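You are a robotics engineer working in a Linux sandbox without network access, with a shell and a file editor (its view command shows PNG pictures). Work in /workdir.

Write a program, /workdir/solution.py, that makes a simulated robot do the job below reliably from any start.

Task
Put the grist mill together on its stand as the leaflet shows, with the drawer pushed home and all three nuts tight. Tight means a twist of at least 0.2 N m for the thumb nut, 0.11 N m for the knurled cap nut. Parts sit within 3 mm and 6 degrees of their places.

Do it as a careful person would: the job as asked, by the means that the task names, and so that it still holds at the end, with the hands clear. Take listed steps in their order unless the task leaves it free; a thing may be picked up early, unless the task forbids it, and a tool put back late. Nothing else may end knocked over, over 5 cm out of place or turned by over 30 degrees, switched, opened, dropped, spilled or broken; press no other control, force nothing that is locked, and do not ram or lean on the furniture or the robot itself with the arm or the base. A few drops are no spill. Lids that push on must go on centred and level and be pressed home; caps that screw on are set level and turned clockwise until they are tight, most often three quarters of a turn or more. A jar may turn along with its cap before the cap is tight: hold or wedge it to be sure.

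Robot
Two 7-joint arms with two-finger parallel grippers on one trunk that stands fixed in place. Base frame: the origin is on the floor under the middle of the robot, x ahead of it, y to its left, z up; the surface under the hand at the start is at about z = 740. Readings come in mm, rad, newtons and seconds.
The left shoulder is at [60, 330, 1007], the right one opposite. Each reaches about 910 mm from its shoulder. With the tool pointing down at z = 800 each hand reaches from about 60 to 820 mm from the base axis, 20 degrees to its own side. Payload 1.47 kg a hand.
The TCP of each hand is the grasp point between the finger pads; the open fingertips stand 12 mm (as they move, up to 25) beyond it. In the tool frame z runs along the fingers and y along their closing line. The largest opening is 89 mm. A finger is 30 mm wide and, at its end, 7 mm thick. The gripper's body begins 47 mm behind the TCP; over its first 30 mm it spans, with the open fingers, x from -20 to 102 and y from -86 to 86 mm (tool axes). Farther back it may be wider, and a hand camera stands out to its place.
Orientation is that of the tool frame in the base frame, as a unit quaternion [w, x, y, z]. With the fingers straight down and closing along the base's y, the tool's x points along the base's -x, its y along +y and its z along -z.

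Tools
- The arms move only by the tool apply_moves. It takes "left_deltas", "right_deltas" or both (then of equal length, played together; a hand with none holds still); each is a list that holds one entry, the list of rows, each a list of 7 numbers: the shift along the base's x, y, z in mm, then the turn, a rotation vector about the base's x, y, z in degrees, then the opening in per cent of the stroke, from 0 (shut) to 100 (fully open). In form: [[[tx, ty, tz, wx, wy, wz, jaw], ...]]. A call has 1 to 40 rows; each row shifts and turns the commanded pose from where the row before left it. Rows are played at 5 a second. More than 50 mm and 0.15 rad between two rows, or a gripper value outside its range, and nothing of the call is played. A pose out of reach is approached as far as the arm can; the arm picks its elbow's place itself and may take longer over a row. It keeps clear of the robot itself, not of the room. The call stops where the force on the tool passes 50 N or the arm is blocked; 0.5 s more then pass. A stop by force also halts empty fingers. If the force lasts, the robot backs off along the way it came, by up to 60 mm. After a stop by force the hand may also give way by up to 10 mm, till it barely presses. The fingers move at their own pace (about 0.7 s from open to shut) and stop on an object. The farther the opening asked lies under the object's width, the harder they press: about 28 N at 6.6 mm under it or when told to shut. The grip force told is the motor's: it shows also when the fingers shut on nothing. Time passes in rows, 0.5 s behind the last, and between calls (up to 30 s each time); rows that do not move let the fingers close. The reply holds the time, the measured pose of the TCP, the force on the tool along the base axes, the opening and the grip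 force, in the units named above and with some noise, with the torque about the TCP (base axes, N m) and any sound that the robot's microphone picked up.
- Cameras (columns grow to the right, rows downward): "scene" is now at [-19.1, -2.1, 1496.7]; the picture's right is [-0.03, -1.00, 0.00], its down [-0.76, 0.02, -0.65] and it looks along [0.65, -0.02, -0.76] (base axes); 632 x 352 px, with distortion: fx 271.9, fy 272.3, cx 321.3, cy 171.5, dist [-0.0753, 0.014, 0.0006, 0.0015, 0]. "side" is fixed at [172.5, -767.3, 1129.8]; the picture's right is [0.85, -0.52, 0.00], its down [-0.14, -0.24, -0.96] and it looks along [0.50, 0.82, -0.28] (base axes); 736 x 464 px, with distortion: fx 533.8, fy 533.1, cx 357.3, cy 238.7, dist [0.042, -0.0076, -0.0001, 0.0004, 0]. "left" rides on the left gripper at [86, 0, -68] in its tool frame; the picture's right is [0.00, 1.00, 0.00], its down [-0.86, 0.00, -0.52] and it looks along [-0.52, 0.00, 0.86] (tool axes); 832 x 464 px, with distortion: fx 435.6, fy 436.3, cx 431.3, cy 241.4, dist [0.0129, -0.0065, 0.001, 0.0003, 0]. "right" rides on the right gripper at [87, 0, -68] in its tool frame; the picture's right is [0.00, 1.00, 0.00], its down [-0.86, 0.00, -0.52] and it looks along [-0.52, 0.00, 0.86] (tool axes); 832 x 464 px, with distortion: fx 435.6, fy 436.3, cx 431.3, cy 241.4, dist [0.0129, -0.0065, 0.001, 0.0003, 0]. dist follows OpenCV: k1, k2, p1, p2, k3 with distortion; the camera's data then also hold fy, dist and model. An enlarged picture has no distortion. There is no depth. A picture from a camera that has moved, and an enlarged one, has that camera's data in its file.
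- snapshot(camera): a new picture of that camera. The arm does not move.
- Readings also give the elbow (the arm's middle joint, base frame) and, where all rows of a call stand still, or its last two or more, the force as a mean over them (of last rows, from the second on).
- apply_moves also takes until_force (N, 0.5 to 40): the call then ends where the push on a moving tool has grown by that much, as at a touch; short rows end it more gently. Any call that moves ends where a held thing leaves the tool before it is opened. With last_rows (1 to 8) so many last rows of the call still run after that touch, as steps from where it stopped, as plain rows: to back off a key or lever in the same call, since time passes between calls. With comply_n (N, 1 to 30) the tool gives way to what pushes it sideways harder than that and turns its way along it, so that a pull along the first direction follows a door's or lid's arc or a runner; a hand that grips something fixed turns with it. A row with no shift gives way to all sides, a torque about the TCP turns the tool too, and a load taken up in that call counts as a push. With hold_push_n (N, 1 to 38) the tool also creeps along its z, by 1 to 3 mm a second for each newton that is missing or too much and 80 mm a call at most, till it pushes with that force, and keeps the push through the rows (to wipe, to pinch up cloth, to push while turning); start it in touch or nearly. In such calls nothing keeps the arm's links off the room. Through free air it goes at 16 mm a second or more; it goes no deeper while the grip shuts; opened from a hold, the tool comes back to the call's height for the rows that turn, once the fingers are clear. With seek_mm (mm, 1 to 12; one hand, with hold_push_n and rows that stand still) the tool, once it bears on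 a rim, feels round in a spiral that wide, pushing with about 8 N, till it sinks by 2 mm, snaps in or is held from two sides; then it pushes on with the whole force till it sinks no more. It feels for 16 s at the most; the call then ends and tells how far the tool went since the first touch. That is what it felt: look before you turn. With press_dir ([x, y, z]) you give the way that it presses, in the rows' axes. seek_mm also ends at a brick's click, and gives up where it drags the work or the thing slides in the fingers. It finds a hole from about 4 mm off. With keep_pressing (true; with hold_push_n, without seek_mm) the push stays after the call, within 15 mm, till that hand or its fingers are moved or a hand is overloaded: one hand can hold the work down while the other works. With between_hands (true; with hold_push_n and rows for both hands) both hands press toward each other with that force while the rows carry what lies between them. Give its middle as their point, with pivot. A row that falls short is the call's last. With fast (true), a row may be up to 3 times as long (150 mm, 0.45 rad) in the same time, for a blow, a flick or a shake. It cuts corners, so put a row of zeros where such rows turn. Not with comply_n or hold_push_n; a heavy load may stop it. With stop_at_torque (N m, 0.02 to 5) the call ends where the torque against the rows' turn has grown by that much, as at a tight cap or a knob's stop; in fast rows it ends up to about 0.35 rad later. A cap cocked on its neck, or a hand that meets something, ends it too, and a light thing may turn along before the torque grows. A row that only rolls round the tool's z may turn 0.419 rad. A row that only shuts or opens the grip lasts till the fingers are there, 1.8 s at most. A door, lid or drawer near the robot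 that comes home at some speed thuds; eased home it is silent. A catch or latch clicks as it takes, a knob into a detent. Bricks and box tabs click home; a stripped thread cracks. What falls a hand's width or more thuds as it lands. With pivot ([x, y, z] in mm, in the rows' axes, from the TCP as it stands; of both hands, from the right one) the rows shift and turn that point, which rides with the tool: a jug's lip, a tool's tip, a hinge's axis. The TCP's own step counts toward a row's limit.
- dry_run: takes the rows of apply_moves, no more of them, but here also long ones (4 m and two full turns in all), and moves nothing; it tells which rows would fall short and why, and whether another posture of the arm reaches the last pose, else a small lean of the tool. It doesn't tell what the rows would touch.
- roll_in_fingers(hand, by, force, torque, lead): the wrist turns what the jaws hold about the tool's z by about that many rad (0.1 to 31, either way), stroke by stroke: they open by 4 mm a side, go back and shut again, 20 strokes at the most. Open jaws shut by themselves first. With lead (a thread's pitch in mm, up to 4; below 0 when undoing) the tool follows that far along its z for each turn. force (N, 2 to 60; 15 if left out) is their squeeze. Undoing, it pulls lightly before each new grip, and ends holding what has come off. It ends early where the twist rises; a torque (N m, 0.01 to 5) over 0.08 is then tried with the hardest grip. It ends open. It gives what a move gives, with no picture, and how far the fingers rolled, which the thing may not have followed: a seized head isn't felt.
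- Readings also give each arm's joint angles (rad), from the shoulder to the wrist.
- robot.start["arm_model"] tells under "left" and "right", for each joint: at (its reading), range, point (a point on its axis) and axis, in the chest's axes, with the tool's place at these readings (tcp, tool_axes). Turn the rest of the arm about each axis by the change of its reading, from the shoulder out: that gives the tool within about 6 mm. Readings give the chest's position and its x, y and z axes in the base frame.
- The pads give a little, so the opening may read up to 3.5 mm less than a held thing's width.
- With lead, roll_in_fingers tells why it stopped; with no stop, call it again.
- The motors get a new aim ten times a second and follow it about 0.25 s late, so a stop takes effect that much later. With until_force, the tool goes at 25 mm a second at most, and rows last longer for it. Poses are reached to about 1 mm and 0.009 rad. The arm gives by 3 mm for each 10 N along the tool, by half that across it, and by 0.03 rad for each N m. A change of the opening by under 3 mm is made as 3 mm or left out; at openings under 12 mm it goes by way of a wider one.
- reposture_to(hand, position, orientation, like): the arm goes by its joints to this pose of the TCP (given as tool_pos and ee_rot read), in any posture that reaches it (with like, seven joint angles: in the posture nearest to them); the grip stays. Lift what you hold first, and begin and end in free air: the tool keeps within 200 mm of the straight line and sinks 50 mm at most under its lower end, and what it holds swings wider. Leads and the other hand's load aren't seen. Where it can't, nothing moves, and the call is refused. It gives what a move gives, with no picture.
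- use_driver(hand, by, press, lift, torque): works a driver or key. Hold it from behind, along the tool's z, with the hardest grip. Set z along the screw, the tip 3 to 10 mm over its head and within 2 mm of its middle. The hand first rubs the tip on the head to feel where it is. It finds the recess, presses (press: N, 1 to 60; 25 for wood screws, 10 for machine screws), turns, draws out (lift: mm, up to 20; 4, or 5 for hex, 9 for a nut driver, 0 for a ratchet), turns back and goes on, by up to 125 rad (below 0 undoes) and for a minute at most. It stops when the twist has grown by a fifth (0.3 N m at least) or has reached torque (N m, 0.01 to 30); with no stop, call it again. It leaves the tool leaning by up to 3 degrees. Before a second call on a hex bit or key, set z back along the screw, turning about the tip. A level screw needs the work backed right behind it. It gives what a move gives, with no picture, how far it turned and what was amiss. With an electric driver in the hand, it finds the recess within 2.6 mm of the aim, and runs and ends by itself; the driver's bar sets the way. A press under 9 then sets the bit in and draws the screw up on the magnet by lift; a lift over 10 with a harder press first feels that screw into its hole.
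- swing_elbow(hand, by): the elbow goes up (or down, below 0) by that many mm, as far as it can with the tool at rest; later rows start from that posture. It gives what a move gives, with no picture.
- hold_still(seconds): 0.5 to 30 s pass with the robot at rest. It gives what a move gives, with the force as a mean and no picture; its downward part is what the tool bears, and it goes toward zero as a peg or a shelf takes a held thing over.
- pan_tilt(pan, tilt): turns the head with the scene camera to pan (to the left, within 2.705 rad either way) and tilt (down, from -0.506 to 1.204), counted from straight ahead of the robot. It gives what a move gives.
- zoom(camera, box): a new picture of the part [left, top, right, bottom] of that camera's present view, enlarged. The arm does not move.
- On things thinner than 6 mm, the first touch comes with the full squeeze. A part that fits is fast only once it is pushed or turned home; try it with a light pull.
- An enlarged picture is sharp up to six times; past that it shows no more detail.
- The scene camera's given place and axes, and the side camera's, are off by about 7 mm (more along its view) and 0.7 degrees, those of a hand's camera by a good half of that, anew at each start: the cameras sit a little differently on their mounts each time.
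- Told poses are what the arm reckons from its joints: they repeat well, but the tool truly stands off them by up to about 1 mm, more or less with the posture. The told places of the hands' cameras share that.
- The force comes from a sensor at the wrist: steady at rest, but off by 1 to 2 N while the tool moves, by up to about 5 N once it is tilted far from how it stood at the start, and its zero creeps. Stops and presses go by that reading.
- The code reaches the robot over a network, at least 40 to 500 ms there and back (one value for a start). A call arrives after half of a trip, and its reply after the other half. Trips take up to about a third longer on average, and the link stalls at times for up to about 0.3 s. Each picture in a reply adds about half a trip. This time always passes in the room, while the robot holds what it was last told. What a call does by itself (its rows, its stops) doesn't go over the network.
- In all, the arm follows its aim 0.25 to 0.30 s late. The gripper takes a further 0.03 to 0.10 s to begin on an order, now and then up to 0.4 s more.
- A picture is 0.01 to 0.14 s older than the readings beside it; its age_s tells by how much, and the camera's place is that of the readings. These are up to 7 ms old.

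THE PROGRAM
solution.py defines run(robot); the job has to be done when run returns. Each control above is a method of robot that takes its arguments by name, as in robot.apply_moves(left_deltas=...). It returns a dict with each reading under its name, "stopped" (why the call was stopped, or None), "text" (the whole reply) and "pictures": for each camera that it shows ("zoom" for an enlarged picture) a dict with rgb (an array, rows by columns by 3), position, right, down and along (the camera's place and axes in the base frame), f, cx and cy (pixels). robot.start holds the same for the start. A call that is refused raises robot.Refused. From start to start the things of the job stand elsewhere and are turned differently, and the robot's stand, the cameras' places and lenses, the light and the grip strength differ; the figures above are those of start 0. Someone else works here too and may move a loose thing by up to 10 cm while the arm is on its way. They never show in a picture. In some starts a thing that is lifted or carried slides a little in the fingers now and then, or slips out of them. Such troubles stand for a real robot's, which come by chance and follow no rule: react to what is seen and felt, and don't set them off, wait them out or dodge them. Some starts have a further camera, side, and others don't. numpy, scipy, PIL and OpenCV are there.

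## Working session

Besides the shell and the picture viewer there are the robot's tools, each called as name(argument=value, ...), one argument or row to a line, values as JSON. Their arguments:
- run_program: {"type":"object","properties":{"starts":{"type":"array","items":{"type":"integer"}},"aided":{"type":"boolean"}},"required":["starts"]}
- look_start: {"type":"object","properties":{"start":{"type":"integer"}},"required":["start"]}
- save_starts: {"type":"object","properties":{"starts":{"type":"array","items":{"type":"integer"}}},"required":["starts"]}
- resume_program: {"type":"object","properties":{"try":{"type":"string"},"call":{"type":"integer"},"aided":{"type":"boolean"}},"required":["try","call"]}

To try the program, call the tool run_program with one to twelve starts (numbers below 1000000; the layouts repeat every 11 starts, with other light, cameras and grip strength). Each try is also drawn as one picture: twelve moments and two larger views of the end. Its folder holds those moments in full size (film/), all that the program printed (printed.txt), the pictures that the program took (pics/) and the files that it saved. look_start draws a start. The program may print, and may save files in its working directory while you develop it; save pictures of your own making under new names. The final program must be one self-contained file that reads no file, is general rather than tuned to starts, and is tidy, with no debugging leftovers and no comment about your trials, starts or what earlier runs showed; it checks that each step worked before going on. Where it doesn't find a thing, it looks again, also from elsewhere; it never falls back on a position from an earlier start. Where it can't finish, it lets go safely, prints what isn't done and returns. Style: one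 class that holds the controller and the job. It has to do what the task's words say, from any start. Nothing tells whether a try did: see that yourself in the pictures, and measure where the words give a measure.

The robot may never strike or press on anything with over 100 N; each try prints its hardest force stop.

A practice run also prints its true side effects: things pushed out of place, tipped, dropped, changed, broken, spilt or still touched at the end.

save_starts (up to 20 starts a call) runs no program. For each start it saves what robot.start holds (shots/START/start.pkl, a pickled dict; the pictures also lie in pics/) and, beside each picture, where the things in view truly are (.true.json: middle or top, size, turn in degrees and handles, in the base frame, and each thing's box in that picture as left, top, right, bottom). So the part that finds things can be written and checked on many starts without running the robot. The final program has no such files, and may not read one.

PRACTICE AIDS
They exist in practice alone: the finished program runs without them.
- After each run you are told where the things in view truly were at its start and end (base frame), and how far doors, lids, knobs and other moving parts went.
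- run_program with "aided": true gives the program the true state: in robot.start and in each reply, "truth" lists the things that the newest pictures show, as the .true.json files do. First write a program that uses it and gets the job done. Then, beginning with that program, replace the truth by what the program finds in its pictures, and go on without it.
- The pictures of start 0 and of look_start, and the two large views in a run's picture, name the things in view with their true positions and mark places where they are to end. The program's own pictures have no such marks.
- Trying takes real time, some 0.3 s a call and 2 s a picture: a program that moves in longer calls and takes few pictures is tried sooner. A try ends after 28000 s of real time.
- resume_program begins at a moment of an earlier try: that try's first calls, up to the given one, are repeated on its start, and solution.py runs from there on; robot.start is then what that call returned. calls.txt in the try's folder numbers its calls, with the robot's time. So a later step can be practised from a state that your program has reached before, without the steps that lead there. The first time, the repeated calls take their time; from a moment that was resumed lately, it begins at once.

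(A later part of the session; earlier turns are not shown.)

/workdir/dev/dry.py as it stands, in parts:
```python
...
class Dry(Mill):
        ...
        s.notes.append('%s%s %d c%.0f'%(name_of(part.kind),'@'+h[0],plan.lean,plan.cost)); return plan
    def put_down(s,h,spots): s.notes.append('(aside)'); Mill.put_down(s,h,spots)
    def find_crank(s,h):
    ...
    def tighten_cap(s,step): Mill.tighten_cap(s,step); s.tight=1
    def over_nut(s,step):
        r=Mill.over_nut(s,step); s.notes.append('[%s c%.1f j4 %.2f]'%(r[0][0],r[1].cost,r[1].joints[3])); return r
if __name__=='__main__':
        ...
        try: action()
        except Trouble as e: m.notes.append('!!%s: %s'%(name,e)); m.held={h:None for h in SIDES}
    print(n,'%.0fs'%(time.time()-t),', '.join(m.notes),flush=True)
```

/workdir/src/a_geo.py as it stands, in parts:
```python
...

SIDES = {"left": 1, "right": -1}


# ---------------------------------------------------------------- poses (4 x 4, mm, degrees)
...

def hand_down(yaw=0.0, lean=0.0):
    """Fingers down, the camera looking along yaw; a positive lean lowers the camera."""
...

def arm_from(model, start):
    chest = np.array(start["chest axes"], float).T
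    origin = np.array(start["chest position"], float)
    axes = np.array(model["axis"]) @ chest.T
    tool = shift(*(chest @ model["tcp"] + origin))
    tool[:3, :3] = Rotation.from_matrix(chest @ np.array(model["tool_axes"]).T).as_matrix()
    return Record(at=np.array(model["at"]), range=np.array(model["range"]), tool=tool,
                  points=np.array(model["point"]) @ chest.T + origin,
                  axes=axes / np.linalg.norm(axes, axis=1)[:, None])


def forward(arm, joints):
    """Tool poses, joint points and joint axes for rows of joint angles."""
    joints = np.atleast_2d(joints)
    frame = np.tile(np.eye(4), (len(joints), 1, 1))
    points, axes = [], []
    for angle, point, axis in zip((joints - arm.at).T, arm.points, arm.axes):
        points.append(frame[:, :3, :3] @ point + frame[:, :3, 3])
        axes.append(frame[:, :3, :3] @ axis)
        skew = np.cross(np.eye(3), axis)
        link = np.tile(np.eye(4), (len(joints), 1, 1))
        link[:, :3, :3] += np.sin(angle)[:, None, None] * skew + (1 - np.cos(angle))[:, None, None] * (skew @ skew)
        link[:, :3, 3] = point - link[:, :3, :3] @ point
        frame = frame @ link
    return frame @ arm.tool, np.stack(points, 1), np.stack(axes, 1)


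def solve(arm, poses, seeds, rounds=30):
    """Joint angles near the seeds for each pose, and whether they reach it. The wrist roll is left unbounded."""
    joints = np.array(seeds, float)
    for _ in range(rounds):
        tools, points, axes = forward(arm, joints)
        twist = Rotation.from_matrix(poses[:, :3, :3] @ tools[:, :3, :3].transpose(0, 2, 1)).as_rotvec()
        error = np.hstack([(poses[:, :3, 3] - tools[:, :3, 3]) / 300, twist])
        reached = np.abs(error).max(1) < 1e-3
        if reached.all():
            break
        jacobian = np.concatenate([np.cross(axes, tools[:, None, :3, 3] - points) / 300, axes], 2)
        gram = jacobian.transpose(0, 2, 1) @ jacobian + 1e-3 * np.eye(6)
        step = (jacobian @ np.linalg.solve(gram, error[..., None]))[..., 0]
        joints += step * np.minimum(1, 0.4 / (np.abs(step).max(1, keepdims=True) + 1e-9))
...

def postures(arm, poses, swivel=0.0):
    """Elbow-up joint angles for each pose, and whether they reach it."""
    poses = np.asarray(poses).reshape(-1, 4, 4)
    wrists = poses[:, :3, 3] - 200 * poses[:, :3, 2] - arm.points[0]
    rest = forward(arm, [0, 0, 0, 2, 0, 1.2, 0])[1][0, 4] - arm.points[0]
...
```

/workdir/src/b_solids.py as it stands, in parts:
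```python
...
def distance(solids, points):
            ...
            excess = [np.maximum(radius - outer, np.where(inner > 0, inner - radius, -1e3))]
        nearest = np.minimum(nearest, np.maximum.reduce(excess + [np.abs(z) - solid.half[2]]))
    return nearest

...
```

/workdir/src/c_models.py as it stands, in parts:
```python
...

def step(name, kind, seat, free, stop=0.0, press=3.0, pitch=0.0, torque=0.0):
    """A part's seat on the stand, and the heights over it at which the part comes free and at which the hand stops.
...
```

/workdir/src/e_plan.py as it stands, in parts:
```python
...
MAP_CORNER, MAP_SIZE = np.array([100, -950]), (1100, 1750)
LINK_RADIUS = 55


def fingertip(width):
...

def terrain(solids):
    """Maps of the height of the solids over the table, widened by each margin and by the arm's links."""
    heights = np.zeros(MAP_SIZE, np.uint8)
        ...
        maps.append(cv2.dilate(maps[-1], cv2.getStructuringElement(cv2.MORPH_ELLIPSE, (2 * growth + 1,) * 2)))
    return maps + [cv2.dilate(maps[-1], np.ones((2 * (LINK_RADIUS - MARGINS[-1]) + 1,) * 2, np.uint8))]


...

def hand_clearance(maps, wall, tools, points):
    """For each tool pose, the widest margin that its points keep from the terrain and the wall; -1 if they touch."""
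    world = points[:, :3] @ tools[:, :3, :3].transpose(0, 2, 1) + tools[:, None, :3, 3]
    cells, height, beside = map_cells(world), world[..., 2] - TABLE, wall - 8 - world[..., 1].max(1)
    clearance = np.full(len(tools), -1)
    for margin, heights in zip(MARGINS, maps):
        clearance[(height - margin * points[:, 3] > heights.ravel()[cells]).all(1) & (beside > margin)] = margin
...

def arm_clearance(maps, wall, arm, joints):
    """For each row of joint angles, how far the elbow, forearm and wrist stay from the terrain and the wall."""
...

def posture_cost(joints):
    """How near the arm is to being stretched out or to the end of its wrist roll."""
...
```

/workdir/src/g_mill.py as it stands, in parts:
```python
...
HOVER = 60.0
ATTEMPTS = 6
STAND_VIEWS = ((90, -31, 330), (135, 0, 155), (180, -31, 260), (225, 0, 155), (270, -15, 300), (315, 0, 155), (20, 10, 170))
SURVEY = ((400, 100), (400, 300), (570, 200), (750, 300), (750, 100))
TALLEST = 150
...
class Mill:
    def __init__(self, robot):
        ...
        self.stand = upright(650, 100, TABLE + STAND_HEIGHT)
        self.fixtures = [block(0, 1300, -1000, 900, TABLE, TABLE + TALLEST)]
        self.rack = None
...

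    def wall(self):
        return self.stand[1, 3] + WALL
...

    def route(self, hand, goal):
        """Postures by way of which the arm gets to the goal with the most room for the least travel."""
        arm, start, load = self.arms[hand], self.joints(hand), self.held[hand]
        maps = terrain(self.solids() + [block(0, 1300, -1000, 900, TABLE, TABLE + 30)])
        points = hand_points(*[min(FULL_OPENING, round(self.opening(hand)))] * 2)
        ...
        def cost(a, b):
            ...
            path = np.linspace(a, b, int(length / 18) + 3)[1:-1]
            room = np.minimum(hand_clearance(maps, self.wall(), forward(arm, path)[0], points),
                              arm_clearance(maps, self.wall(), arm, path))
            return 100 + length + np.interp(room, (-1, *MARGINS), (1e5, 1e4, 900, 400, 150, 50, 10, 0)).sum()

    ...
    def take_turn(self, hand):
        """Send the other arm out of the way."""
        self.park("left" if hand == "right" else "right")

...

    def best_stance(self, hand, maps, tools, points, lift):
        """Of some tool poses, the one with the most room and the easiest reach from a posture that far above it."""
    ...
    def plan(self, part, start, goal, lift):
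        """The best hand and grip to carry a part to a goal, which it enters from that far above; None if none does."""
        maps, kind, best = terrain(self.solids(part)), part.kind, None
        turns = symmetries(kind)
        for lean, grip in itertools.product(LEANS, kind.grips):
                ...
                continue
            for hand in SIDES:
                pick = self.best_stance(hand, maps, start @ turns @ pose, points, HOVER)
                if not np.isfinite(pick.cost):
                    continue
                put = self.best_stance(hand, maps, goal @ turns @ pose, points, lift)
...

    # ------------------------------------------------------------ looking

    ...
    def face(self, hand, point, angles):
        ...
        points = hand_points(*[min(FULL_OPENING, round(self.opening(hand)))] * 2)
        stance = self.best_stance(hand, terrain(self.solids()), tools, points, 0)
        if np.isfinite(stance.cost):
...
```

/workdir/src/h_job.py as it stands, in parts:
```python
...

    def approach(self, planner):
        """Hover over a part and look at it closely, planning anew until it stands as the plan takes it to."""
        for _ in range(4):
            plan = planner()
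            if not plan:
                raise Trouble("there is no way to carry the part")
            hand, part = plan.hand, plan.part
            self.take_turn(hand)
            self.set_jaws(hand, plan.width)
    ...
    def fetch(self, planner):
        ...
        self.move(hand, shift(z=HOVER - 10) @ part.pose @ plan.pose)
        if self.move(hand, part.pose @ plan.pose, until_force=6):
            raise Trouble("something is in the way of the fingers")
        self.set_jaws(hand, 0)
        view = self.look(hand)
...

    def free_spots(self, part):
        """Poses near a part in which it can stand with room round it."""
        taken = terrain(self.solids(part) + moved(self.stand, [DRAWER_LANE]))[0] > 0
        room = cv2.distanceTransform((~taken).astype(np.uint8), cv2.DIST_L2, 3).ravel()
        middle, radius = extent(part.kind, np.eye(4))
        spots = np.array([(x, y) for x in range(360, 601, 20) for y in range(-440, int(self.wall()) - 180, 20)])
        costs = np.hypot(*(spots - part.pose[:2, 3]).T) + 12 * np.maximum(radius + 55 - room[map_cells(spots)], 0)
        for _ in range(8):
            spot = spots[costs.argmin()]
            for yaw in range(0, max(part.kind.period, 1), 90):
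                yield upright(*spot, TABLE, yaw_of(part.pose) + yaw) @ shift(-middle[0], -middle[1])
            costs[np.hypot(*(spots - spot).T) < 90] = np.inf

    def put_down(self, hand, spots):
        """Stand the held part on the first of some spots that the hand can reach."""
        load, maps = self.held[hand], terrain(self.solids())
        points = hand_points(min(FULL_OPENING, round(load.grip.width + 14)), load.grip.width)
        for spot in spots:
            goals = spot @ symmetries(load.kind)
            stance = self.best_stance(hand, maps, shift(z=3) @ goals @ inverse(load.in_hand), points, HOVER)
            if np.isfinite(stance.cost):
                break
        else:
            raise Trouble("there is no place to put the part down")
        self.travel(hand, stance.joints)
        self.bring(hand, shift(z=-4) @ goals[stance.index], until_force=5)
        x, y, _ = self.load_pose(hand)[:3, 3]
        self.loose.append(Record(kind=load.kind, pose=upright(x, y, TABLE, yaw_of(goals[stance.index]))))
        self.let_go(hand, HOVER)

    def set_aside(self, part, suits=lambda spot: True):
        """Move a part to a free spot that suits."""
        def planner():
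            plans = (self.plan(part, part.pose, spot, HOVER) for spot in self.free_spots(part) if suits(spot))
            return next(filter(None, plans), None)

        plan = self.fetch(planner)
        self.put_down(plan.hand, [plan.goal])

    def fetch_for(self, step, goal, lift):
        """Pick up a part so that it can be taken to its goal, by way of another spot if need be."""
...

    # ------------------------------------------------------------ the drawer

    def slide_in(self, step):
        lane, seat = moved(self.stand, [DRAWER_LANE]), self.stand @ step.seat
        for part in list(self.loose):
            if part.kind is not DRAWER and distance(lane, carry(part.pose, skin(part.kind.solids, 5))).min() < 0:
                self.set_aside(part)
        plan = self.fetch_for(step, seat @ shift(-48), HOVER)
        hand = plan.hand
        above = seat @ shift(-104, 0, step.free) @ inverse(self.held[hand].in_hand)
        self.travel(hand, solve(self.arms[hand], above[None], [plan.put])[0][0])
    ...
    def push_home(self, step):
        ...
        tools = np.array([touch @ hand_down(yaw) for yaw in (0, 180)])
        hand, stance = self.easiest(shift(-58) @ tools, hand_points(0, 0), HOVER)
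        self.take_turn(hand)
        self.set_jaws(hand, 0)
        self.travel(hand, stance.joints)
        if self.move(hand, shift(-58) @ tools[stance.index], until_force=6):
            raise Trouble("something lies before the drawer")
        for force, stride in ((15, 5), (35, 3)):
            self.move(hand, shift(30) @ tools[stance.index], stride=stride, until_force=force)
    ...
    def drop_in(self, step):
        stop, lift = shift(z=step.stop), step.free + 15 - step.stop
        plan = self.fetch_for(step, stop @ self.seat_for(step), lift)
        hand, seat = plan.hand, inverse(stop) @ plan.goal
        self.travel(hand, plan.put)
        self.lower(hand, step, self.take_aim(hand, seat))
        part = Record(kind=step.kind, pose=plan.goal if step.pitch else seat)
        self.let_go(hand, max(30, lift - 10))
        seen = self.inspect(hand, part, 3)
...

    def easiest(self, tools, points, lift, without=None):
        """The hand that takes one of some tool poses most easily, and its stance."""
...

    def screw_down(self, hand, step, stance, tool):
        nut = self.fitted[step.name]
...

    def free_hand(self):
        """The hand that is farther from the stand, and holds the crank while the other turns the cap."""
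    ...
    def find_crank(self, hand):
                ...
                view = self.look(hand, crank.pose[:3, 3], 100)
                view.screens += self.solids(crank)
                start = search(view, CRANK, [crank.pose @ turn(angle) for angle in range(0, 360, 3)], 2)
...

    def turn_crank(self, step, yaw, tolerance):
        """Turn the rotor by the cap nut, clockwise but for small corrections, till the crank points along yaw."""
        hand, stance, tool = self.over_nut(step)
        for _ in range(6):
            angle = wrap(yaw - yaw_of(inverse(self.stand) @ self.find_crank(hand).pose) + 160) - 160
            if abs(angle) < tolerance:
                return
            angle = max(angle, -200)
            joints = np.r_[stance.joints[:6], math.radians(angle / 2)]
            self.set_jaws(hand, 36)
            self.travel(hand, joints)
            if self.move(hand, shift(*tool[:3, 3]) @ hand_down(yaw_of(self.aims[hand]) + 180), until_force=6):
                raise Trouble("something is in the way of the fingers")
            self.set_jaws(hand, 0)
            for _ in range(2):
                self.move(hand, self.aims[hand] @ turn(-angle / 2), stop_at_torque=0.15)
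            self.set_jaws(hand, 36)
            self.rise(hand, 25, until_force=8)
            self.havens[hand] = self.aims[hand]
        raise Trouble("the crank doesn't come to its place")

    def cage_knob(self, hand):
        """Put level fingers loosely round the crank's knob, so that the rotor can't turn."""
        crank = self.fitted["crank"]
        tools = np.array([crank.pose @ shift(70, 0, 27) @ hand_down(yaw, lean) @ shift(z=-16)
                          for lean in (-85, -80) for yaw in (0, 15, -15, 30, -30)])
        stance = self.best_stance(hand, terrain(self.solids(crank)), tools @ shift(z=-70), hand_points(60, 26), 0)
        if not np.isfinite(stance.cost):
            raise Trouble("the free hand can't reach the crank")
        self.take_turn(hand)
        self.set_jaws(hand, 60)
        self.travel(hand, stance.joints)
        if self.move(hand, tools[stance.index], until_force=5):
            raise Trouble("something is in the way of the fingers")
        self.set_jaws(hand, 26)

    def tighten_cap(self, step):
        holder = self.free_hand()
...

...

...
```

```bash
cd /workdir; export OMP_NUM_THREADS=1 OPENBLAS_NUM_THREADS=1; cat > /tmp/s11.py <<'E'
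import sys; sys.path.insert(0,'/workdir/dev')
from dry import *
m=Dry(5); a=m.arms['left']
T,P,A=forward(a,np.zeros(7)); print(P[0],A[0],T[0],a.range)
st=upright(678,20,798)
for z in (0,10,25):
  for lean in (0,2,4):
    tools=st@upright(0,0,127)@symmetries(CAP)@shift(z=3.5+z)@grip_pose(CAP.grips[0],-lean)
    j,ok=postures(a,tools); print(z,lean,ok.sum(),j[ok][:,3].max() if ok.any() else '', tools[0,:3,3], j[ok][j[ok][:,3].argmax()] if ok.any() else '')
E
timeout 300 python3 /tmp/s11.py | cut -c1-260
```

```text
[[  60.    329.8  1007.2 ]
 [  60.    329.8  1007.2 ]
 [  60.01  329.76 1300.15]
 [ 112.55  329.81 1300.21]
 [  35.07  329.83 1642.69]
 [  35.07  329.83 1642.69]
 [ -40.9   329.81 1739.71]] [[ 0.  0. -1.]
 [ 0.  1.  0.]
 [-0.  0. -1.]
 [-0.  1. -0.]
 [-0. -0. -1.]
 [-0.  1. -0.]
 [-0. -0. -1.]] [[  -1.     -0.      0.    -40.84]
 [   0.     -1.      0.    329.87]
 [   0.      0.      1.   1889.51]
 [   0.      0.      0.      1.  ]] [[-3.05  3.05]
 [-2.02  2.06]
 [-3.05  3.05]
 [-0.05  3.16]
 [-3.05  3.05]
 [-1.66  3.11]
 [-3.05  3.05]]
0 0 24 0.59541022859557 [678.    20.   956.84] [ 0.46  0.98  0.    0.6  -0.    1.57 -2.42]
0 2 15 0.7923770061918044 [678.73  20.   957.35] [ 0.46  0.87  0.    0.79  0.    1.44 -0.06]
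0 4 13 0.9232946323983876 [679.49  20.   957.83] [ 0.46  0.8   0.    0.92  0.    1.35 -0.06]
10 0 24 0.45777279497395384 [678.    20.   966.84] [ 0.46  1.04  0.    0.46 -0.    1.64 -2.42]
10 2 12 0.7391010631246917 [678.73  20.   967.35] [ 0.46  0.88  0.    0.74  0.    1.48 -0.06]
10 4 12 0.8843459073712856 [679.49  20.   967.83] [ 0.46  0.81  0.    0.88  0.    1.38 -0.06]
25 0 0  [678.    20.   981.84] 
25 2 8 0.631066906210832 [678.73  20.   982.35] [ 0.46  0.92  0.    0.63  0.    1.55 -0.06]
25 4 10 0.8153477868201036 [679.49  20.   982.83] [ 0.46  0.82  0.    0.82  0.    1.44 -0.06]
```

```bash
cd /workdir; python3 - <<'E'
p='/workdir/src/a_geo.py'; s=open(p).read()
i=s.index('def arm_from('); j=s.index('def postures(')
s=s[:i]+'''def arm_from(model, start):
    chest = np.array(start["chest axes"], float).T
    origin = np.array(start["chest position"], float)
    points, axes = np.array(model["point"]) @ chest.T + origin, np.array(model["axis"]) @ chest.T
    axes /= np.linalg.norm(axes, axis=1)[:, None]
    tool = shift(*(chest @ model["tcp"] + origin))
    tool[:3, :3] = Rotation.from_matrix(chest @ np.array(model["tool_axes"]).T).as_matrix()
    twists = np.zeros((7, 4, 4))
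    twists[:, :3, :3], twists[:, :3, 3] = np.cross(np.eye(3), axes[:, None]), np.cross(points, axes)
    return Record(at=np.array(model["at"]), range=np.array(model["range"]), tool=tool, points=points, axes=axes, twists=twists)


def forward(arm, joints):
    """Tool poses, joint points and joint axes for rows of joint angles."""
    angles = (np.atleast_2d(joints) - arm.at)[..., None, None]
    frames = np.eye(4) + np.sin(angles) * arm.twists + (1 - np.cos(angles)) * (arm.twists @ arm.twists)
    for k in range(1, 7):
        frames[:, k] = frames[:, k - 1] @ frames[:, k]
    points, axes = (np.einsum("njab,jb->nja", frames[..., :3, :3], vectors) for vectors in (arm.points, arm.axes))
    return frames[:, 6] @ arm.tool, points + frames[..., :3, 3], axes


def solve(arm, poses, seeds, rounds=25):
    """Joint angles near the seeds for each pose, and whether they reach it. The wrist roll is left unbounded."""
    joints, reached = np.array(seeds, float), np.zeros(len(poses), bool)
    active = np.flatnonzero(np.linalg.norm(wrist_of(poses) - arm.points[0], axis=1) < WRIST_REACH)
    for _ in range(rounds):
        if not len(active):
            break
        goals, (tools, points, axes) = poses[active], forward(arm, joints[active])
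        twist = Rotation.from_matrix(goals[:, :3, :3] @ tools[:, :3, :3].transpose(0, 2, 1)).as_rotvec()
        error = np.hstack([(goals[:, :3, 3] - tools[:, :3, 3]) / 300, twist])
        reached[active] = np.abs(error).max(1) < 1e-3
        jacobian = np.concatenate([np.cross(axes, tools[:, None, :3, 3] - points) / 300, axes], 2)
        gram = jacobian.transpose(0, 2, 1) @ jacobian + 1e-3 * np.eye(6)
        step = (jacobian @ np.linalg.solve(gram, error[..., None]))[..., 0]
        joints[active] += step * np.minimum(1, 0.4 / (np.abs(step).max(1, keepdims=True) + 1e-9))
        joints[:, :6] = np.clip(joints[:, :6], arm.range[:6, 0] + 0.1, arm.range[:6, 1] - 0.1)
        active = active[~reached[active]]
    return joints, reached


'''+s[j:]
s=s.replace('''def arm_from(''','''WRIST_REACH = 722


def wrist_of(tools):
    return tools[:, :3, 3] - 247 * tools[:, :3, 2]


def arm_from(''')
s=s.replace("wrists = poses[:, :3, 3] - 200 * poses[:, :3, 2] - arm.points[0]","wrists = wrist_of(poses) - arm.points[0]")
s=s.replace('''def hand_down(''','''def rolled_as(pose, other):
    """The pose, rolled about its own z to lie nearest to the other."""
    return pose @ turn(yaw_of(inverse(pose) @ other))


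def hand_down(''')
open(p,'w').write(s)

p='/workdir/src/b_solids.py'; s=open(p).read()
s=s.replace('''        nearest = np.minimum(nearest, np.maximum.reduce(excess + [np.abs(z) - solid.half[2]]))
''','''        excess = np.array(excess + [np.abs(z) - solid.half[2]])
        nearest = np.minimum(nearest, np.sqrt((np.maximum(excess, 0) ** 2).sum(0)) + np.minimum(excess.max(0), 0))
''')
open(p,'w').write(s)

p='/workdir/src/e_plan.py'; s=open(p).read()
s=s.replace('''def terrain(solids):
    """Maps of the height of the solids over the table, widened by each margin and by the arm's links."""''','''def terrain(solids, wall):
    """Maps of the solids' height over the table, widened by each margin; the tall solids; and the wall's y."""''')
s=s.replace('''    return maps + [cv2.dilate(maps[-1], np.ones((2 * (LINK_RADIUS - MARGINS[-1]) + 1,) * 2, np.uint8))]
''','''    return Record(maps=maps, tall=[solid for points, solid in skins if points[:, 2].max() > TABLE + LOW], wall=wall)
''')
s=s.replace("LINK_RADIUS = 55\n","LINK_RADIUS = 55\nLOW = 60\n")
s=s.replace("def hand_clearance(maps, wall, tools, points):","def hand_clearance(room, tools, points):").replace("TABLE, wall - 8 -","TABLE, room.wall - 8 -").replace("zip(MARGINS, maps):","zip(MARGINS, room.maps):")
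i=s.index('def arm_clearance('); j=s.index('def posture_cost(')
s=s[:i]+'''def arm_clearance(room, arm, joints):
    """For each row of joint angles, how far the elbow, forearm and wrist stay from the terrain and the wall."""
    _, points, axes = forward(arm, joints)
    elbow, wrist = points[:, 3], points[:, 5]
    links = [(elbow, 55 * axes[:, 3]), (wrist, 42 * axes[:, 5])]
    links += [(elbow + share * (wrist - elbow), 30 * axes[:, 3]) for share in (0.3, 0.55, 0.8)]
    centres = np.stack([point + side * across for side in (-1, 0, 1) for point, across in links], 1)
    gaps = np.minimum.reduce([distance(room.tall, centres), centres[..., 2] - TABLE - LOW, room.wall - centres[..., 1]])
    return gaps.min(1) - LINK_RADIUS


'''+s[j:]
s+='''

def stances(room, arm, tools, points, lift):
    """What it costs to take each of some tool poses, by room and reach, and the posture that far above it."""
    flat = tools.reshape(-1, 4, 4)
    least = clearance_cost(hand_clearance(room, flat, points))
    costs, joints = np.full(len(flat), np.inf), np.zeros((len(flat), 7))
    for swivel in (0, 0.5, -0.5, 1.0, -1.0):
        trial = np.flatnonzero(least + abs(swivel) + 0.5 < costs)
        if not len(trial):
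            break
        high, reached = postures(arm, shift(z=lift) @ flat[trial], swivel)
        low, also = solve(arm, flat[trial], high, 12)
        trial, high, low = (values[reached & also] for values in (trial, high, low))
        if len(trial):
            gap = arm_clearance(room, arm, np.vstack([high, low])).reshape(2, -1).min(0)
            total = least[trial] + np.maximum(posture_cost(high), posture_cost(low)) + abs(swivel) + clearance_cost((gap - 8) / 2)
            better = total < costs[trial]
            costs[trial[better]], joints[trial[better]] = total[better], high[better]
    return costs.reshape(tools.shape[:-2]), joints.reshape(*tools.shape[:-2], 7)
'''
open(p,'w').write(s)

p='/workdir/src/g_mill.py'; s=open(p).read()
i=s.index('    def wall(self):'); j=s.index('    def route(')
s=s[:i]+'''    def parts(self, without=None):
        return [part for part in self.loose + list(self.fitted.values()) if part is not without]

    def solids(self, parts):
        return moved(self.stand, STAND.solids + FURNITURE) + self.fixtures + solids_of(parts)

    def room(self, parts, more=()):
        return terrain(self.solids(parts) + list(more), self.stand[1, 3] + WALL)

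'''+s[j:]
s=s.replace("maps = terrain(self.solids() + [block(0, 1300, -1000, 900, TABLE, TABLE + 30)])","room = self.room(self.parts(), [layer(30)])")
s=s.replace('''            room = np.minimum(hand_clearance(maps, self.wall(), forward(arm, path)[0], points),
                              arm_clearance(maps, self.wall(), arm, path))
            return 100 + length + np.interp(room,''','''            gaps = np.minimum(hand_clearance(room, forward(arm, path)[0], points), arm_clearance(room, arm, path))
            return 100 + length + np.interp(gaps,''')
s=s.replace("[block(0, 1300, -1000, 900, TABLE, TABLE + TALLEST)]","[layer(TALLEST)]")
i=s.index('    def best_stance('); j=s.index('    # ------------------------------------------------------------ looking')
s=s[:i]+'''    def best_stance(self, hands, room, tools, points, lift):
        """Of some hands and tool poses, those with the most room and the easiest reach from that far above."""
        best = Record(cost=np.inf)
        for hand in hands:
            costs, joints = stances(room, self.arms[hand], tools, points, lift)
            index = costs.argmin()
            if costs[index] < best.cost:
                best = Record(cost=costs[index], hand=hand, index=index, tool=tools[index], joints=joints[index])
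        return best

    def plan(self, room, part, goal, lift):
        """The best hand and grip to carry a part to a goal, which it enters from that far above."""
        kind, turns, best = part.kind, symmetries(part.kind), Record(cost=np.inf, part=part)
        width = min(FULL_OPENING, round(kind.grips[0].width + 14))
        points = hand_points(width, kind.grips[0].width)
        for lean, hand in itertools.product(LEANS, SIDES):
            base = abs(lean) / 12 + (lean > 0)
            holds = [(grip, grip_pose(grip, lean)) for grip in kind.grips if base < best.cost]
            holds = [(grip, pose) for grip, pose in holds if distance(kind.solids, carry(pose, points[:, :3])).min() > 0.3]
            if not holds:
                continue
            poses = np.array([turns @ pose for _, pose in holds])
            put_costs, puts = stances(room, self.arms[hand], goal @ poses, points, lift)
            if base + put_costs.min() >= best.cost:
                continue
            pick_costs, picks = stances(room, self.arms[hand], part.pose @ poses, points, HOVER)
            costs = base + pick_costs.min(1) + put_costs.min(1)
            k = costs.argmin()
            pick, put = pick_costs[k].argmin(), put_costs[k].argmin()
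            if costs[k] < best.cost:
                best = Record(cost=costs[k], hand=hand, part=part, grip=holds[k][0], pose=holds[k][1], width=width, lean=lean,
                              pick=picks[k, pick], turn=turns[pick], put=puts[k, put], goal=goal @ turns[put])
        return best

'''+s[j:]
s=s.replace("self.best_stance(hand, terrain(self.solids()), tools, points, 0)","self.best_stance([hand], self.room(self.parts()), tools, points, 0)")
open(p,'w').write(s)

p='/workdir/src/c_models.py'; s=open(p).read()
s=s.replace('''def step(name''','''def layer(height):
    return block(0, 1300, -1000, 900, TABLE, TABLE + height)


def step(name''')
open(p,'w').write(s)

p='/workdir/src/h_job.py'; s=open(p).read()
s=s.replace("self.solids(part)\n        yaws","self.solids(self.parts(part))\n        yaws").replace("view.screens += self.solids(crank)","view.screens += self.solids(self.parts(crank))")
s=s.replace("            if not plan:\n","            if np.isinf(plan.cost):\n")
i=s.index('    def free_spots('); j=s.index('    # ------------------------------------------------------------ the drawer')
s=s[:i]+'''    def free_spots(self, part):
        """Poses near a part in which it can stand with room round it."""
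        room = self.room(self.parts(part), moved(self.stand, [DRAWER_LANE]))
        gaps = cv2.distanceTransform((room.maps[0] == 0).astype(np.uint8), cv2.DIST_L2, 3).ravel()
        middle, radius = extent(part.kind, np.eye(4))
        spots = np.array([(x, y) for x in range(360, 601, 20) for y in range(-440, int(room.wall) - 180, 20)])
        costs = np.hypot(*(spots - part.pose[:2, 3]).T) + 12 * np.maximum(radius + 55 - gaps[map_cells(spots)], 0)
        for _ in range(8):
            spot = spots[costs.argmin()]
            for yaw in range(0, max(part.kind.period, 1), 90):
                yield upright(*spot, TABLE, yaw_of(part.pose) + yaw) @ shift(-middle[0], -middle[1])
            costs[np.hypot(*(spots - spot).T) < 90] = np.inf

    def put_down(self, hand, spots=None):
        """Stand the held part on the first of some spots that the hand can reach."""
        load, room = self.held[hand], self.room(self.parts())
        points = hand_points(min(FULL_OPENING, round(load.grip.width + 14)), load.grip.width)
        for spot in spots or self.free_spots(Record(kind=load.kind, pose=self.load_pose(hand))):
            goals = spot @ symmetries(load.kind)
            stance = self.best_stance([hand], room, shift(z=3) @ goals @ inverse(load.in_hand), points, HOVER)
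            if np.isfinite(stance.cost):
                break
        else:
            raise Trouble("there is no place to put the part down")
        self.travel(hand, stance.joints)
        self.bring(hand, shift(z=-4) @ goals[stance.index], until_force=5)
        x, y, _ = self.load_pose(hand)[:3, 3]
        self.loose.append(Record(kind=load.kind, pose=upright(x, y, TABLE, yaw_of(goals[stance.index]))))
        self.let_go(hand, HOVER)

    def plan_step(self, step, candidates, around):
        """The best plan to bring one of some candidates to a step's seat, with other parts around."""
        if step.kind is DRAWER:
            goal, lift = self.stand @ step.seat @ shift(-48), HOVER
        else:
            goal, lift = shift(z=step.stop) @ self.seat_for(step), step.free + 15 - step.stop
        plans = [self.plan(self.room([other for other in around if other is not part]), part, goal, lift)
                 for part in candidates if part.kind is step.kind]
        return min(plans, key=lambda plan: plan.cost, default=Record(cost=np.inf, part=None))

    def plan_aside(self, step, part, around):
        """A plan to move a part to a free spot from which it is easily fetched for its step."""
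        room = self.room(self.parts(part))
        nearby = Record(kind=part.kind, pose=part.pose)
        for spot in self.free_spots(part) if self.plan(room, nearby, part.pose, HOVER).cost < np.inf else ():
            if self.plan_step(step, [Record(kind=part.kind, pose=spot)], around).cost < EASY:
                plan = self.plan(room, part, spot, HOVER)
                if plan.cost < np.inf:
                    return plan
        return Record(cost=np.inf)

    def in_lane(self, part):
        """Whether a part stands where the drawer has yet to pass."""
        return ("drawer" not in self.fitted and part.kind is not DRAWER
                and distance(moved(self.stand, [DRAWER_LANE]), carry(part.pose, skin(part.kind.solids, 5))).min() < 0)

    def make_way(self):
        """Move aside the parts that block the drawer, or that will be hard to reach once the mill has grown."""
        built, waiting = list(self.fitted.values()), list(self.loose)
        for step in (step for step in LEAFLET if step.name not in self.fitted):
            around = built + [part for part in waiting if not self.in_lane(part)]
            part = next((part for part in waiting if getattr(part, "ready_for", None) is step), None)
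            if not part:
                plan = self.plan_step(step, waiting, around)
                part, around = plan.part, [other for other in around if other is not plan.part]
                if part and plan.cost < EASY and not self.in_lane(part):
                    part.ready_for = step
                elif part and self.plan_aside(step, part, around).cost < np.inf:
                    plan = self.fetch(functools.partial(self.plan_aside, step, part, around))
                    self.put_down(plan.hand, [plan.goal])
                    self.loose[-1].ready_for = step
            waiting = [other for other in waiting if other is not part]
            built.append(Record(kind=step.kind, pose=self.stand @ step.seat))

    def fetch_for(self, step):
        self.make_way()
        if not any(part.kind is step.kind for part in self.loose):
            raise Trouble("the part isn't found")
        return self.fetch(lambda: self.plan_step(step, self.loose, self.parts()))

'''+s[j:]
s=s.replace('''        lane, seat = moved(self.stand, [DRAWER_LANE]), self.stand @ step.seat
        for part in list(self.loose):
            if part.kind is not DRAWER and distance(lane, carry(part.pose, skin(part.kind.solids, 5))).min() < 0:
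                self.set_aside(part)
        plan = self.fetch_for(step, seat @ shift(-48), HOVER)
        hand = plan.hand
''','''        plan = self.fetch_for(step)
        hand, seat = plan.hand, self.stand @ step.seat
''')
s=s.replace('''        hand, stance = self.easiest(shift(-58) @ tools, hand_points(0, 0), HOVER)
        self.take_turn(hand)
        self.set_jaws(hand, 0)
        self.travel(hand, stance.joints)
        if self.move(hand, shift(-58) @ tools[stance.index], until_force=6):
            raise Trouble("something lies before the drawer")
''','''        stance = self.best_stance(SIDES, self.room(self.parts()), shift(-58) @ tools, hand_points(0, 0), HOVER)
        hand = self.take_stance(stance, 0)
        self.reach_in(hand, stance.tool)
''')
s=s.replace('''        if self.move(hand, part.pose @ plan.pose, until_force=6):
            raise Trouble("something is in the way of the fingers")
''','''        self.reach_in(hand, part.pose @ plan.pose)
''')
s=s.replace('''    def approach(self, planner):''','''    def take_stance(self, stance, width, alone=True):
        """Bring a stance's hand to its posture with the jaws so wide, and return the hand."""
        if np.isinf(stance.cost):
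            raise Trouble("no hand gets there")
        if alone:
            self.take_turn(stance.hand)
        self.set_jaws(stance.hand, width)
        self.travel(stance.hand, stance.joints)
        return stance.hand

    def reach_in(self, hand, pose):
        if self.move(hand, pose, until_force=6):
            raise Trouble("something is in the way of the fingers")

    def approach(self, planner):''')
s=s.replace('''            if np.isinf(plan.cost):
                raise Trouble("there is no way to carry the part")
            hand, part = plan.hand, plan.part
            self.take_turn(hand)
            self.set_jaws(hand, plan.width)
            self.travel(hand, plan.pick)
''','''            hand, part = self.take_stance(plan, plan.part.kind.grips[0].width + 14), plan.part
''').replace('''            plan = planner()
            hand, part = self.take_stance(plan, plan.part.kind.grips[0].width + 14), plan.part
''','''            plan = planner()
            if np.isinf(plan.cost):
                raise Trouble("there is no way to carry the part")
            hand, part = self.take_stance(plan, plan.width), plan.part
''')
s=s.replace('''        stop, lift = shift(z=step.stop), step.free + 15 - step.stop
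        plan = self.fetch_for(step, stop @ self.seat_for(step), lift)
        hand, seat = plan.hand, inverse(stop) @ plan.goal
''','''        plan = self.fetch_for(step)
        hand, seat = plan.hand, shift(z=-step.stop) @ plan.goal
''').replace("self.let_go(hand, max(30, lift - 10))","self.let_go(hand, max(30, step.free + 5 - step.stop))")
i=s.index('    def easiest('); j=s.index('    def free_hand(')
s=s[:i]+'''    def over_nut(self, step, hands):
        """A stance over a nut. Its tool pose has the fingertips on the knurled rim, as upright as the arm's reach allows."""
        grip, room = step.kind.grips[0], self.room(self.parts(self.fitted[step.name]))
        seats = self.stand @ step.seat @ symmetries(step.kind) @ shift(z=3.5)
        stance = self.best_stance(hands, room, seats @ grip_pose(grip, -8), hand_points(round(grip.width + 14), grip.width), 40)
        if np.isinf(stance.cost):
            raise Trouble("no hand gets to the nut")
        leans = np.arange(0, 3, 0.4)
        tools = np.array([seats[stance.index] @ grip_pose(grip, -lean) for lean in leans])
        joints, reached = solve(self.arms[stance.hand], tools, [stance.joints] * len(tools))
        stance.hover = shift(z=40) @ stance.tool
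        stance.tool = tools[np.where(reached, 1.5 * leans + 20 * np.maximum(0.7 - joints[:, 3], 0), np.inf).argmin()]
        return stance

    def leave_nut(self, stance):
        hand = stance.hand
        self.havens[hand] = rolled_as(stance.hover, self.aims[hand])
        self.move(hand, self.havens[hand], until_force=8)

    def screw_down(self, step, hands, alone=True):
        nut, stance = self.fitted[step.name], self.over_nut(step, hands)
        hand = self.take_stance(stance, step.kind.grips[0].width + 14, alone)
        for _ in range(10):
            self.reach_in(hand, rolled_as(stance.tool, self.aims[hand]))
            stopped = self.call("roll_in_fingers", hand=hand, by=14, force=15, torque=step.torque, lead=step.pitch)["stopped"]
            self.aims[hand], self.jaws[hand] = self.tool(hand), self.opening(hand)
            self.havens[hand] = rolled_as(stance.hover, self.aims[hand])
            if stopped and "rose to the torque" in stopped:
                break
        else:
            raise Trouble("the nut doesn't get tight")
        self.back_off(hand)
        nut.pose = self.stand @ step.seat
        seen = self.inspect(hand, nut, 6)
        if seen.score < SEEN or np.linalg.norm((seen.pose - nut.pose)[:3, 3]) > 2:
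            raise Trouble("the nut isn't down on its seat")

    def tighten_nut(self, step):
        self.screw_down(step, SIDES)

'''+s[j:]
i=s.index('    def leave_nut('); j=s.index('    def screw_down(')
s=s[:i]+s[j:]
i=s.index('    def turn_crank('); j=s.index('    # ------------------------------------------------------------ the job')
s=s[:i]+'''    def turn_crank(self, step, yaw, tolerance):
        """Turn the rotor by the cap nut, clockwise but for small corrections, till the crank points along yaw."""
        hand = other(self.free_hand())
        for _ in range(6):
            angle = wrap(yaw - yaw_of(inverse(self.stand) @ self.find_crank(hand).pose) + 160) - 160
            if abs(angle) < tolerance:
                return
            angle, stance = max(angle, -200), self.over_nut(step, [hand])
            stance.joints[6] = math.radians(angle / 2) * ROLL
            self.take_stance(stance, 36)
            self.reach_in(hand, rolled_as(stance.tool, self.aims[hand]))
            self.set_jaws(hand, 0)
            for _ in range(2):
                self.move(hand, self.aims[hand] @ turn(-angle / 2), stop_at_torque=0.15)
            self.havens[hand] = rolled_as(stance.hover, self.aims[hand])
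            self.back_off(hand)
        raise Trouble("the crank doesn't come to its place")

    def cage_knob(self, hand):
        """Put level fingers loosely round the crank's knob, so that the rotor can't turn."""
        crank = self.fitted["crank"]
        tools = np.array([crank.pose @ shift(70, 0, 27) @ hand_down(yaw, lean) @ shift(z=-86)
                          for lean in (-85, -80) for yaw in (0, 15, -15, 30, -30)])
        stance = self.best_stance([hand], self.room(self.parts(crank)), tools, hand_points(60, 26), 0)
        self.take_stance(stance, 60)
        self.reach_in(hand, stance.tool @ shift(z=70))
        self.set_jaws(hand, 26)

    def tighten_cap(self, step):
        holder = self.free_hand()
        self.turn_crank(step, self.parking_yaw(), 35)
        self.cage_knob(holder)
        self.screw_down(step, [other(holder)], alone=False)
        self.set_jaws(holder, 60)
        self.back_off(holder)

'''+s[j:]
s=s.replace(" * ROLL","")
s=s.replace('''        for hand, load in self.held.items():
            if load:
                self.put_down(hand, self.free_spots(Record(kind=load.kind, pose=self.load_pose(hand))))
''','''        for hand in SIDES:
            if self.held[hand]:
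                self.put_down(hand)
''').replace("self.put_down(hand, self.free_spots(Record(kind=self.held[hand].kind, pose=self.load_pose(hand))))","self.put_down(hand)")
s=s.replace("other(self.free_hand())","OTHER[self.free_hand()]").replace("[other(holder)]","[OTHER[holder]]")
open(p,'w').write(s)
p='/workdir/src/g_mill.py'; s=open(p).read()
s=s.replace("ATTEMPTS = 6\n","ATTEMPTS = 6\nEASY = 12\n").replace('self.park("left" if hand == "right" else "right")','self.park(OTHER[hand])').replace("pick=picks[k, pick]","joints=picks[k, pick]")
open(p,'w').write(s)
p='/workdir/src/a_geo.py'; s=open(p).read()
s=s.replace('''SIDES = {"left": 1, "right": -1}\n''','''SIDES = {"left": 1, "right": -1}\nOTHER = {"left": "right", "right": "left"}\n''')
open(p,'w').write(s)
p='/workdir/dev/dry.py'; s=open(p).read()
s=s.replace("def put_down(s,h,spots):","def put_down(s,h,spots=None):")
s=s.replace("""    def over_nut(s,step):
        r=Mill.over_nut(s,step); s.notes.append('[%s c%.1f j4 %.2f]'%(r[0][0],r[1].cost,r[1].joints[3])); return r""","""    def over_nut(s,step,hands):
        r=Mill.over_nut(s,step,hands); s.notes.append('[%s c%.1f tilt %.1f]'%(r.hand[0],r.cost,np.degrees(np.arccos(min(1,-r.tool[2,2]))))); return r""")
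s=s.replace("m.held={h:None for h in SIDES}","break").replace("s.notes.append('(aside)')","s.notes[-1]+='(aside)'")
open(p,'w').write(s)
E
export OMP_NUM_THREADS=1 OPENBLAS_NUM_THREADS=1; (timeout 550 python3 dev/dry.py 0 1 2 3 4 & timeout 550 python3 dev/dry.py 5 7 6 8 10; wait) 2>&1
```

```text
5 14s sieve@l 0 c0(aside), drawer@l 0 c2, sieve@l 0 c0, bush@l 0 c0, spindle@r -10 c1, cone@l -48 c4, worm@l -48 c4, housing@l -55 c7, ring@l -55 c5, hopper@l -37 c5, sleeve@r -20 c3, sleeve@r -10 c2, bar@r -20 c2, nut@l -10 c1, [l c0.0 tilt 0.0], nut@r -10 c1, [r c0.0 tilt 0.0], bush@l -10 c1, !!fit the crank: there is no way to carry the part
0 14s worm@l 0 c0(aside), housing@l 0 c0(aside), nut@l 10 c2(aside), crank@l 0 c0(aside), drawer@l 0 c2, sieve@l 0 c6, bush@r 0 c0, spindle@r 0 c0, cone@r -48 c4, worm@l -48 c4, housing@r -55 c6, ring@l -55 c5, hopper@l -37 c5, sleeve@r -10 c2, sleeve@r 0 c0, bar@r 0 c0, nut@r 0 c0, [l c0.0 tilt 0.0], nut@r -30 c2, [l c0.0 tilt 2.8], bush@r -10 c1, crank@l 0 c0, cap@l 0 c0, [r c0.4 tilt 0.0], [r c0.4 tilt 0.0]
1 13s sieve@l 0 c0(aside), nut@r -10 c2(aside), drawer@l 0 c2, sieve@l 0 c0, bush@r 10 c4, spindle@r 0 c0, cone@l -48 c4, worm@l -48 c4, housing@l -55 c6, ring@l -55 c5, hopper@l -37 c5, sleeve@r -10 c2, sleeve@r 0 c0, bar@r 0 c0, nut@l 0 c0, [l c0.0 tilt 0.0], nut@r 0 c0, [l c0.0 tilt 2.8], bush@r -42 c4, crank@l 0 c0, cap@r 0 c0, [r c0.4 tilt 0.0], [r c0.4 tilt 0.0]
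7 18s bush@l 0 c0(aside), cone@l 0 c2(aside), worm@r -42 c13(aside), housing@l 0 c0(aside), crank@l 0 c0(aside), drawer@l 0 c2, sieve@l 0 c0, bush@l 0 c0, spindle@r 0 c0, cone@l -48 c4, worm@l -48 c4, housing@l -55 c7, ring@l -55 c6, hopper@l -37 c5, sleeve@r -10 c2, sleeve@r 0 c0, bar@r 0 c0, nut@r -37 c3, [l c0.0 tilt 0.0], nut@l -20 c11, [r c0.0 tilt 0.0], bush@r 0 c0, crank@l 0 c0, cap@l 0 c0, [r c0.4 tilt 0.0], [r c0.4 tilt 0.0]
2 11s cone@r 0 c0(aside), crank@l -20 c9(aside), drawer@l 0 c2, sieve@l 0 c1, bush@r 0 c1, spindle@r 0 c0, cone@r -48 c4, worm@r -42 c5, housing@r -55 c6, ring@l -55 c5, hopper@l -37 c5, sleeve@r -10 c2, sleeve@r 0 c0, bar@r 0 c0, nut@r 0 c0, [l c0.0 tilt 0.0], nut@r 0 c0, [l c0.0 tilt 2.8], bush@r -20 c2, crank@r 0 c0, cap@r 0 c0, [r c0.4 tilt 0.0], [r c0.4 tilt 0.0]
6 11s sieve@r -20 c7(aside), nut@l 0 c0(aside), drawer@l 0 c2, sieve@r 0 c0, bush@l 0 c0, spindle@r -10 c1, cone@l -48 c4, worm@r -48 c4, housing@l -55 c9, ring@r -55 c5, hopper@l -37 c5, sleeve@r -10 c2, sleeve@r -10 c2, bar@r 0 c0, nut@r 0 c0, [l c0.0 tilt 0.0], nut@r 0 c0, [l c0.0 tilt 2.8], bush@r 0 c0, crank@r 0 c0, cap@r 0 c0, [r c0.4 tilt 0.0], [r c0.4 tilt 0.0]
3 12s cone@l 0 c0(aside), housing@l 10 c2(aside), bush@l -10 c3(aside), drawer@l 0 c3, sieve@l 0 c0, bush@l 0 c0, spindle@r -10 c1, cone@l -48 c4, worm@l -48 c4, housing@l -55 c8, ring@l -55 c5, hopper@l -37 c5, sleeve@r -20 c3, sleeve@r -10 c2, bar@r -20 c2, nut@l 0 c0, [l c0.0 tilt 0.0], nut@r 0 c0, [r c0.0 tilt 0.0], bush@r -10 c1, crank@l 0 c1, cap@r -20 c2, [l c0.4 tilt 1.2], [l c0.4 tilt 1.2], !!UNREACHED [679.  21. 957.] j7 -3.40, !!UNREACHED [679.  21. 957.] j7 -5.09, !!UNREACHED [678.  23. 999.] j7 -5.10
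8 18s sieve@l 0 c0(aside), bush@l 0 c0(aside), ring@l 10 c3(aside), nut@l 0 c0(aside), drawer@l 0 c2, sieve@l 0 c0, bush@l 0 c0, spindle@r 0 c0, cone@r -48 c5, worm@l -48 c4, housing@l -55 c10, ring@r -55 c5, hopper@l -37 c5, sleeve@r -10 c2, sleeve@r 0 c0, bar@r 0 c0, nut@l 0 c0, [l c0.0 tilt 0.0], nut@r -10 c1, [l c0.0 tilt 2.8], bush@r -20 c2, !!fit the crank: there is no way to carry the part
4 14s worm@r 0 c0(aside), ring@l 0 c0(aside), nut@r -10 c1(aside), drawer@l 0 c3, sieve@l 0 c0, bush@l 0 c0, spindle@r 0 c0, cone@r -48 c4, worm@l -48 c4, housing@l -55 c8, ring@l -55 c5, hopper@l -37 c5, sleeve@r 0 c0, sleeve@r 0 c0, bar@r 0 c0, nut@l 0 c0, [l c0.0 tilt 0.0], nut@r -30 c2, [r c0.0 tilt 0.0], bush@r -20 c2, crank@l 0 c0, cap@r 0 c0, [r c0.4 tilt 0.0], [r c0.4 tilt 0.0]
10 13s housing@r -20 c2(aside), nut@l 0 c0(aside), drawer@l 0 c2, sieve@l 0 c0, bush@r 0 c0, spindle@r 0 c0, cone@l -48 c4, worm@l -48 c4, housing@r -55 c7, ring@l -55 c5, hopper@l -37 c5, sleeve@r 0 c0, sleeve@r 0 c0, bar@r 0 c0, nut@r 0 c0, [l c0.0 tilt 0.0], nut@r 0 c0, [r c0.0 tilt 0.0], bush@r -30 c3, crank@r 0 c1, cap@r -20 c2, [r c0.4 tilt 0.0], [r c0.4 tilt 0.0]
```

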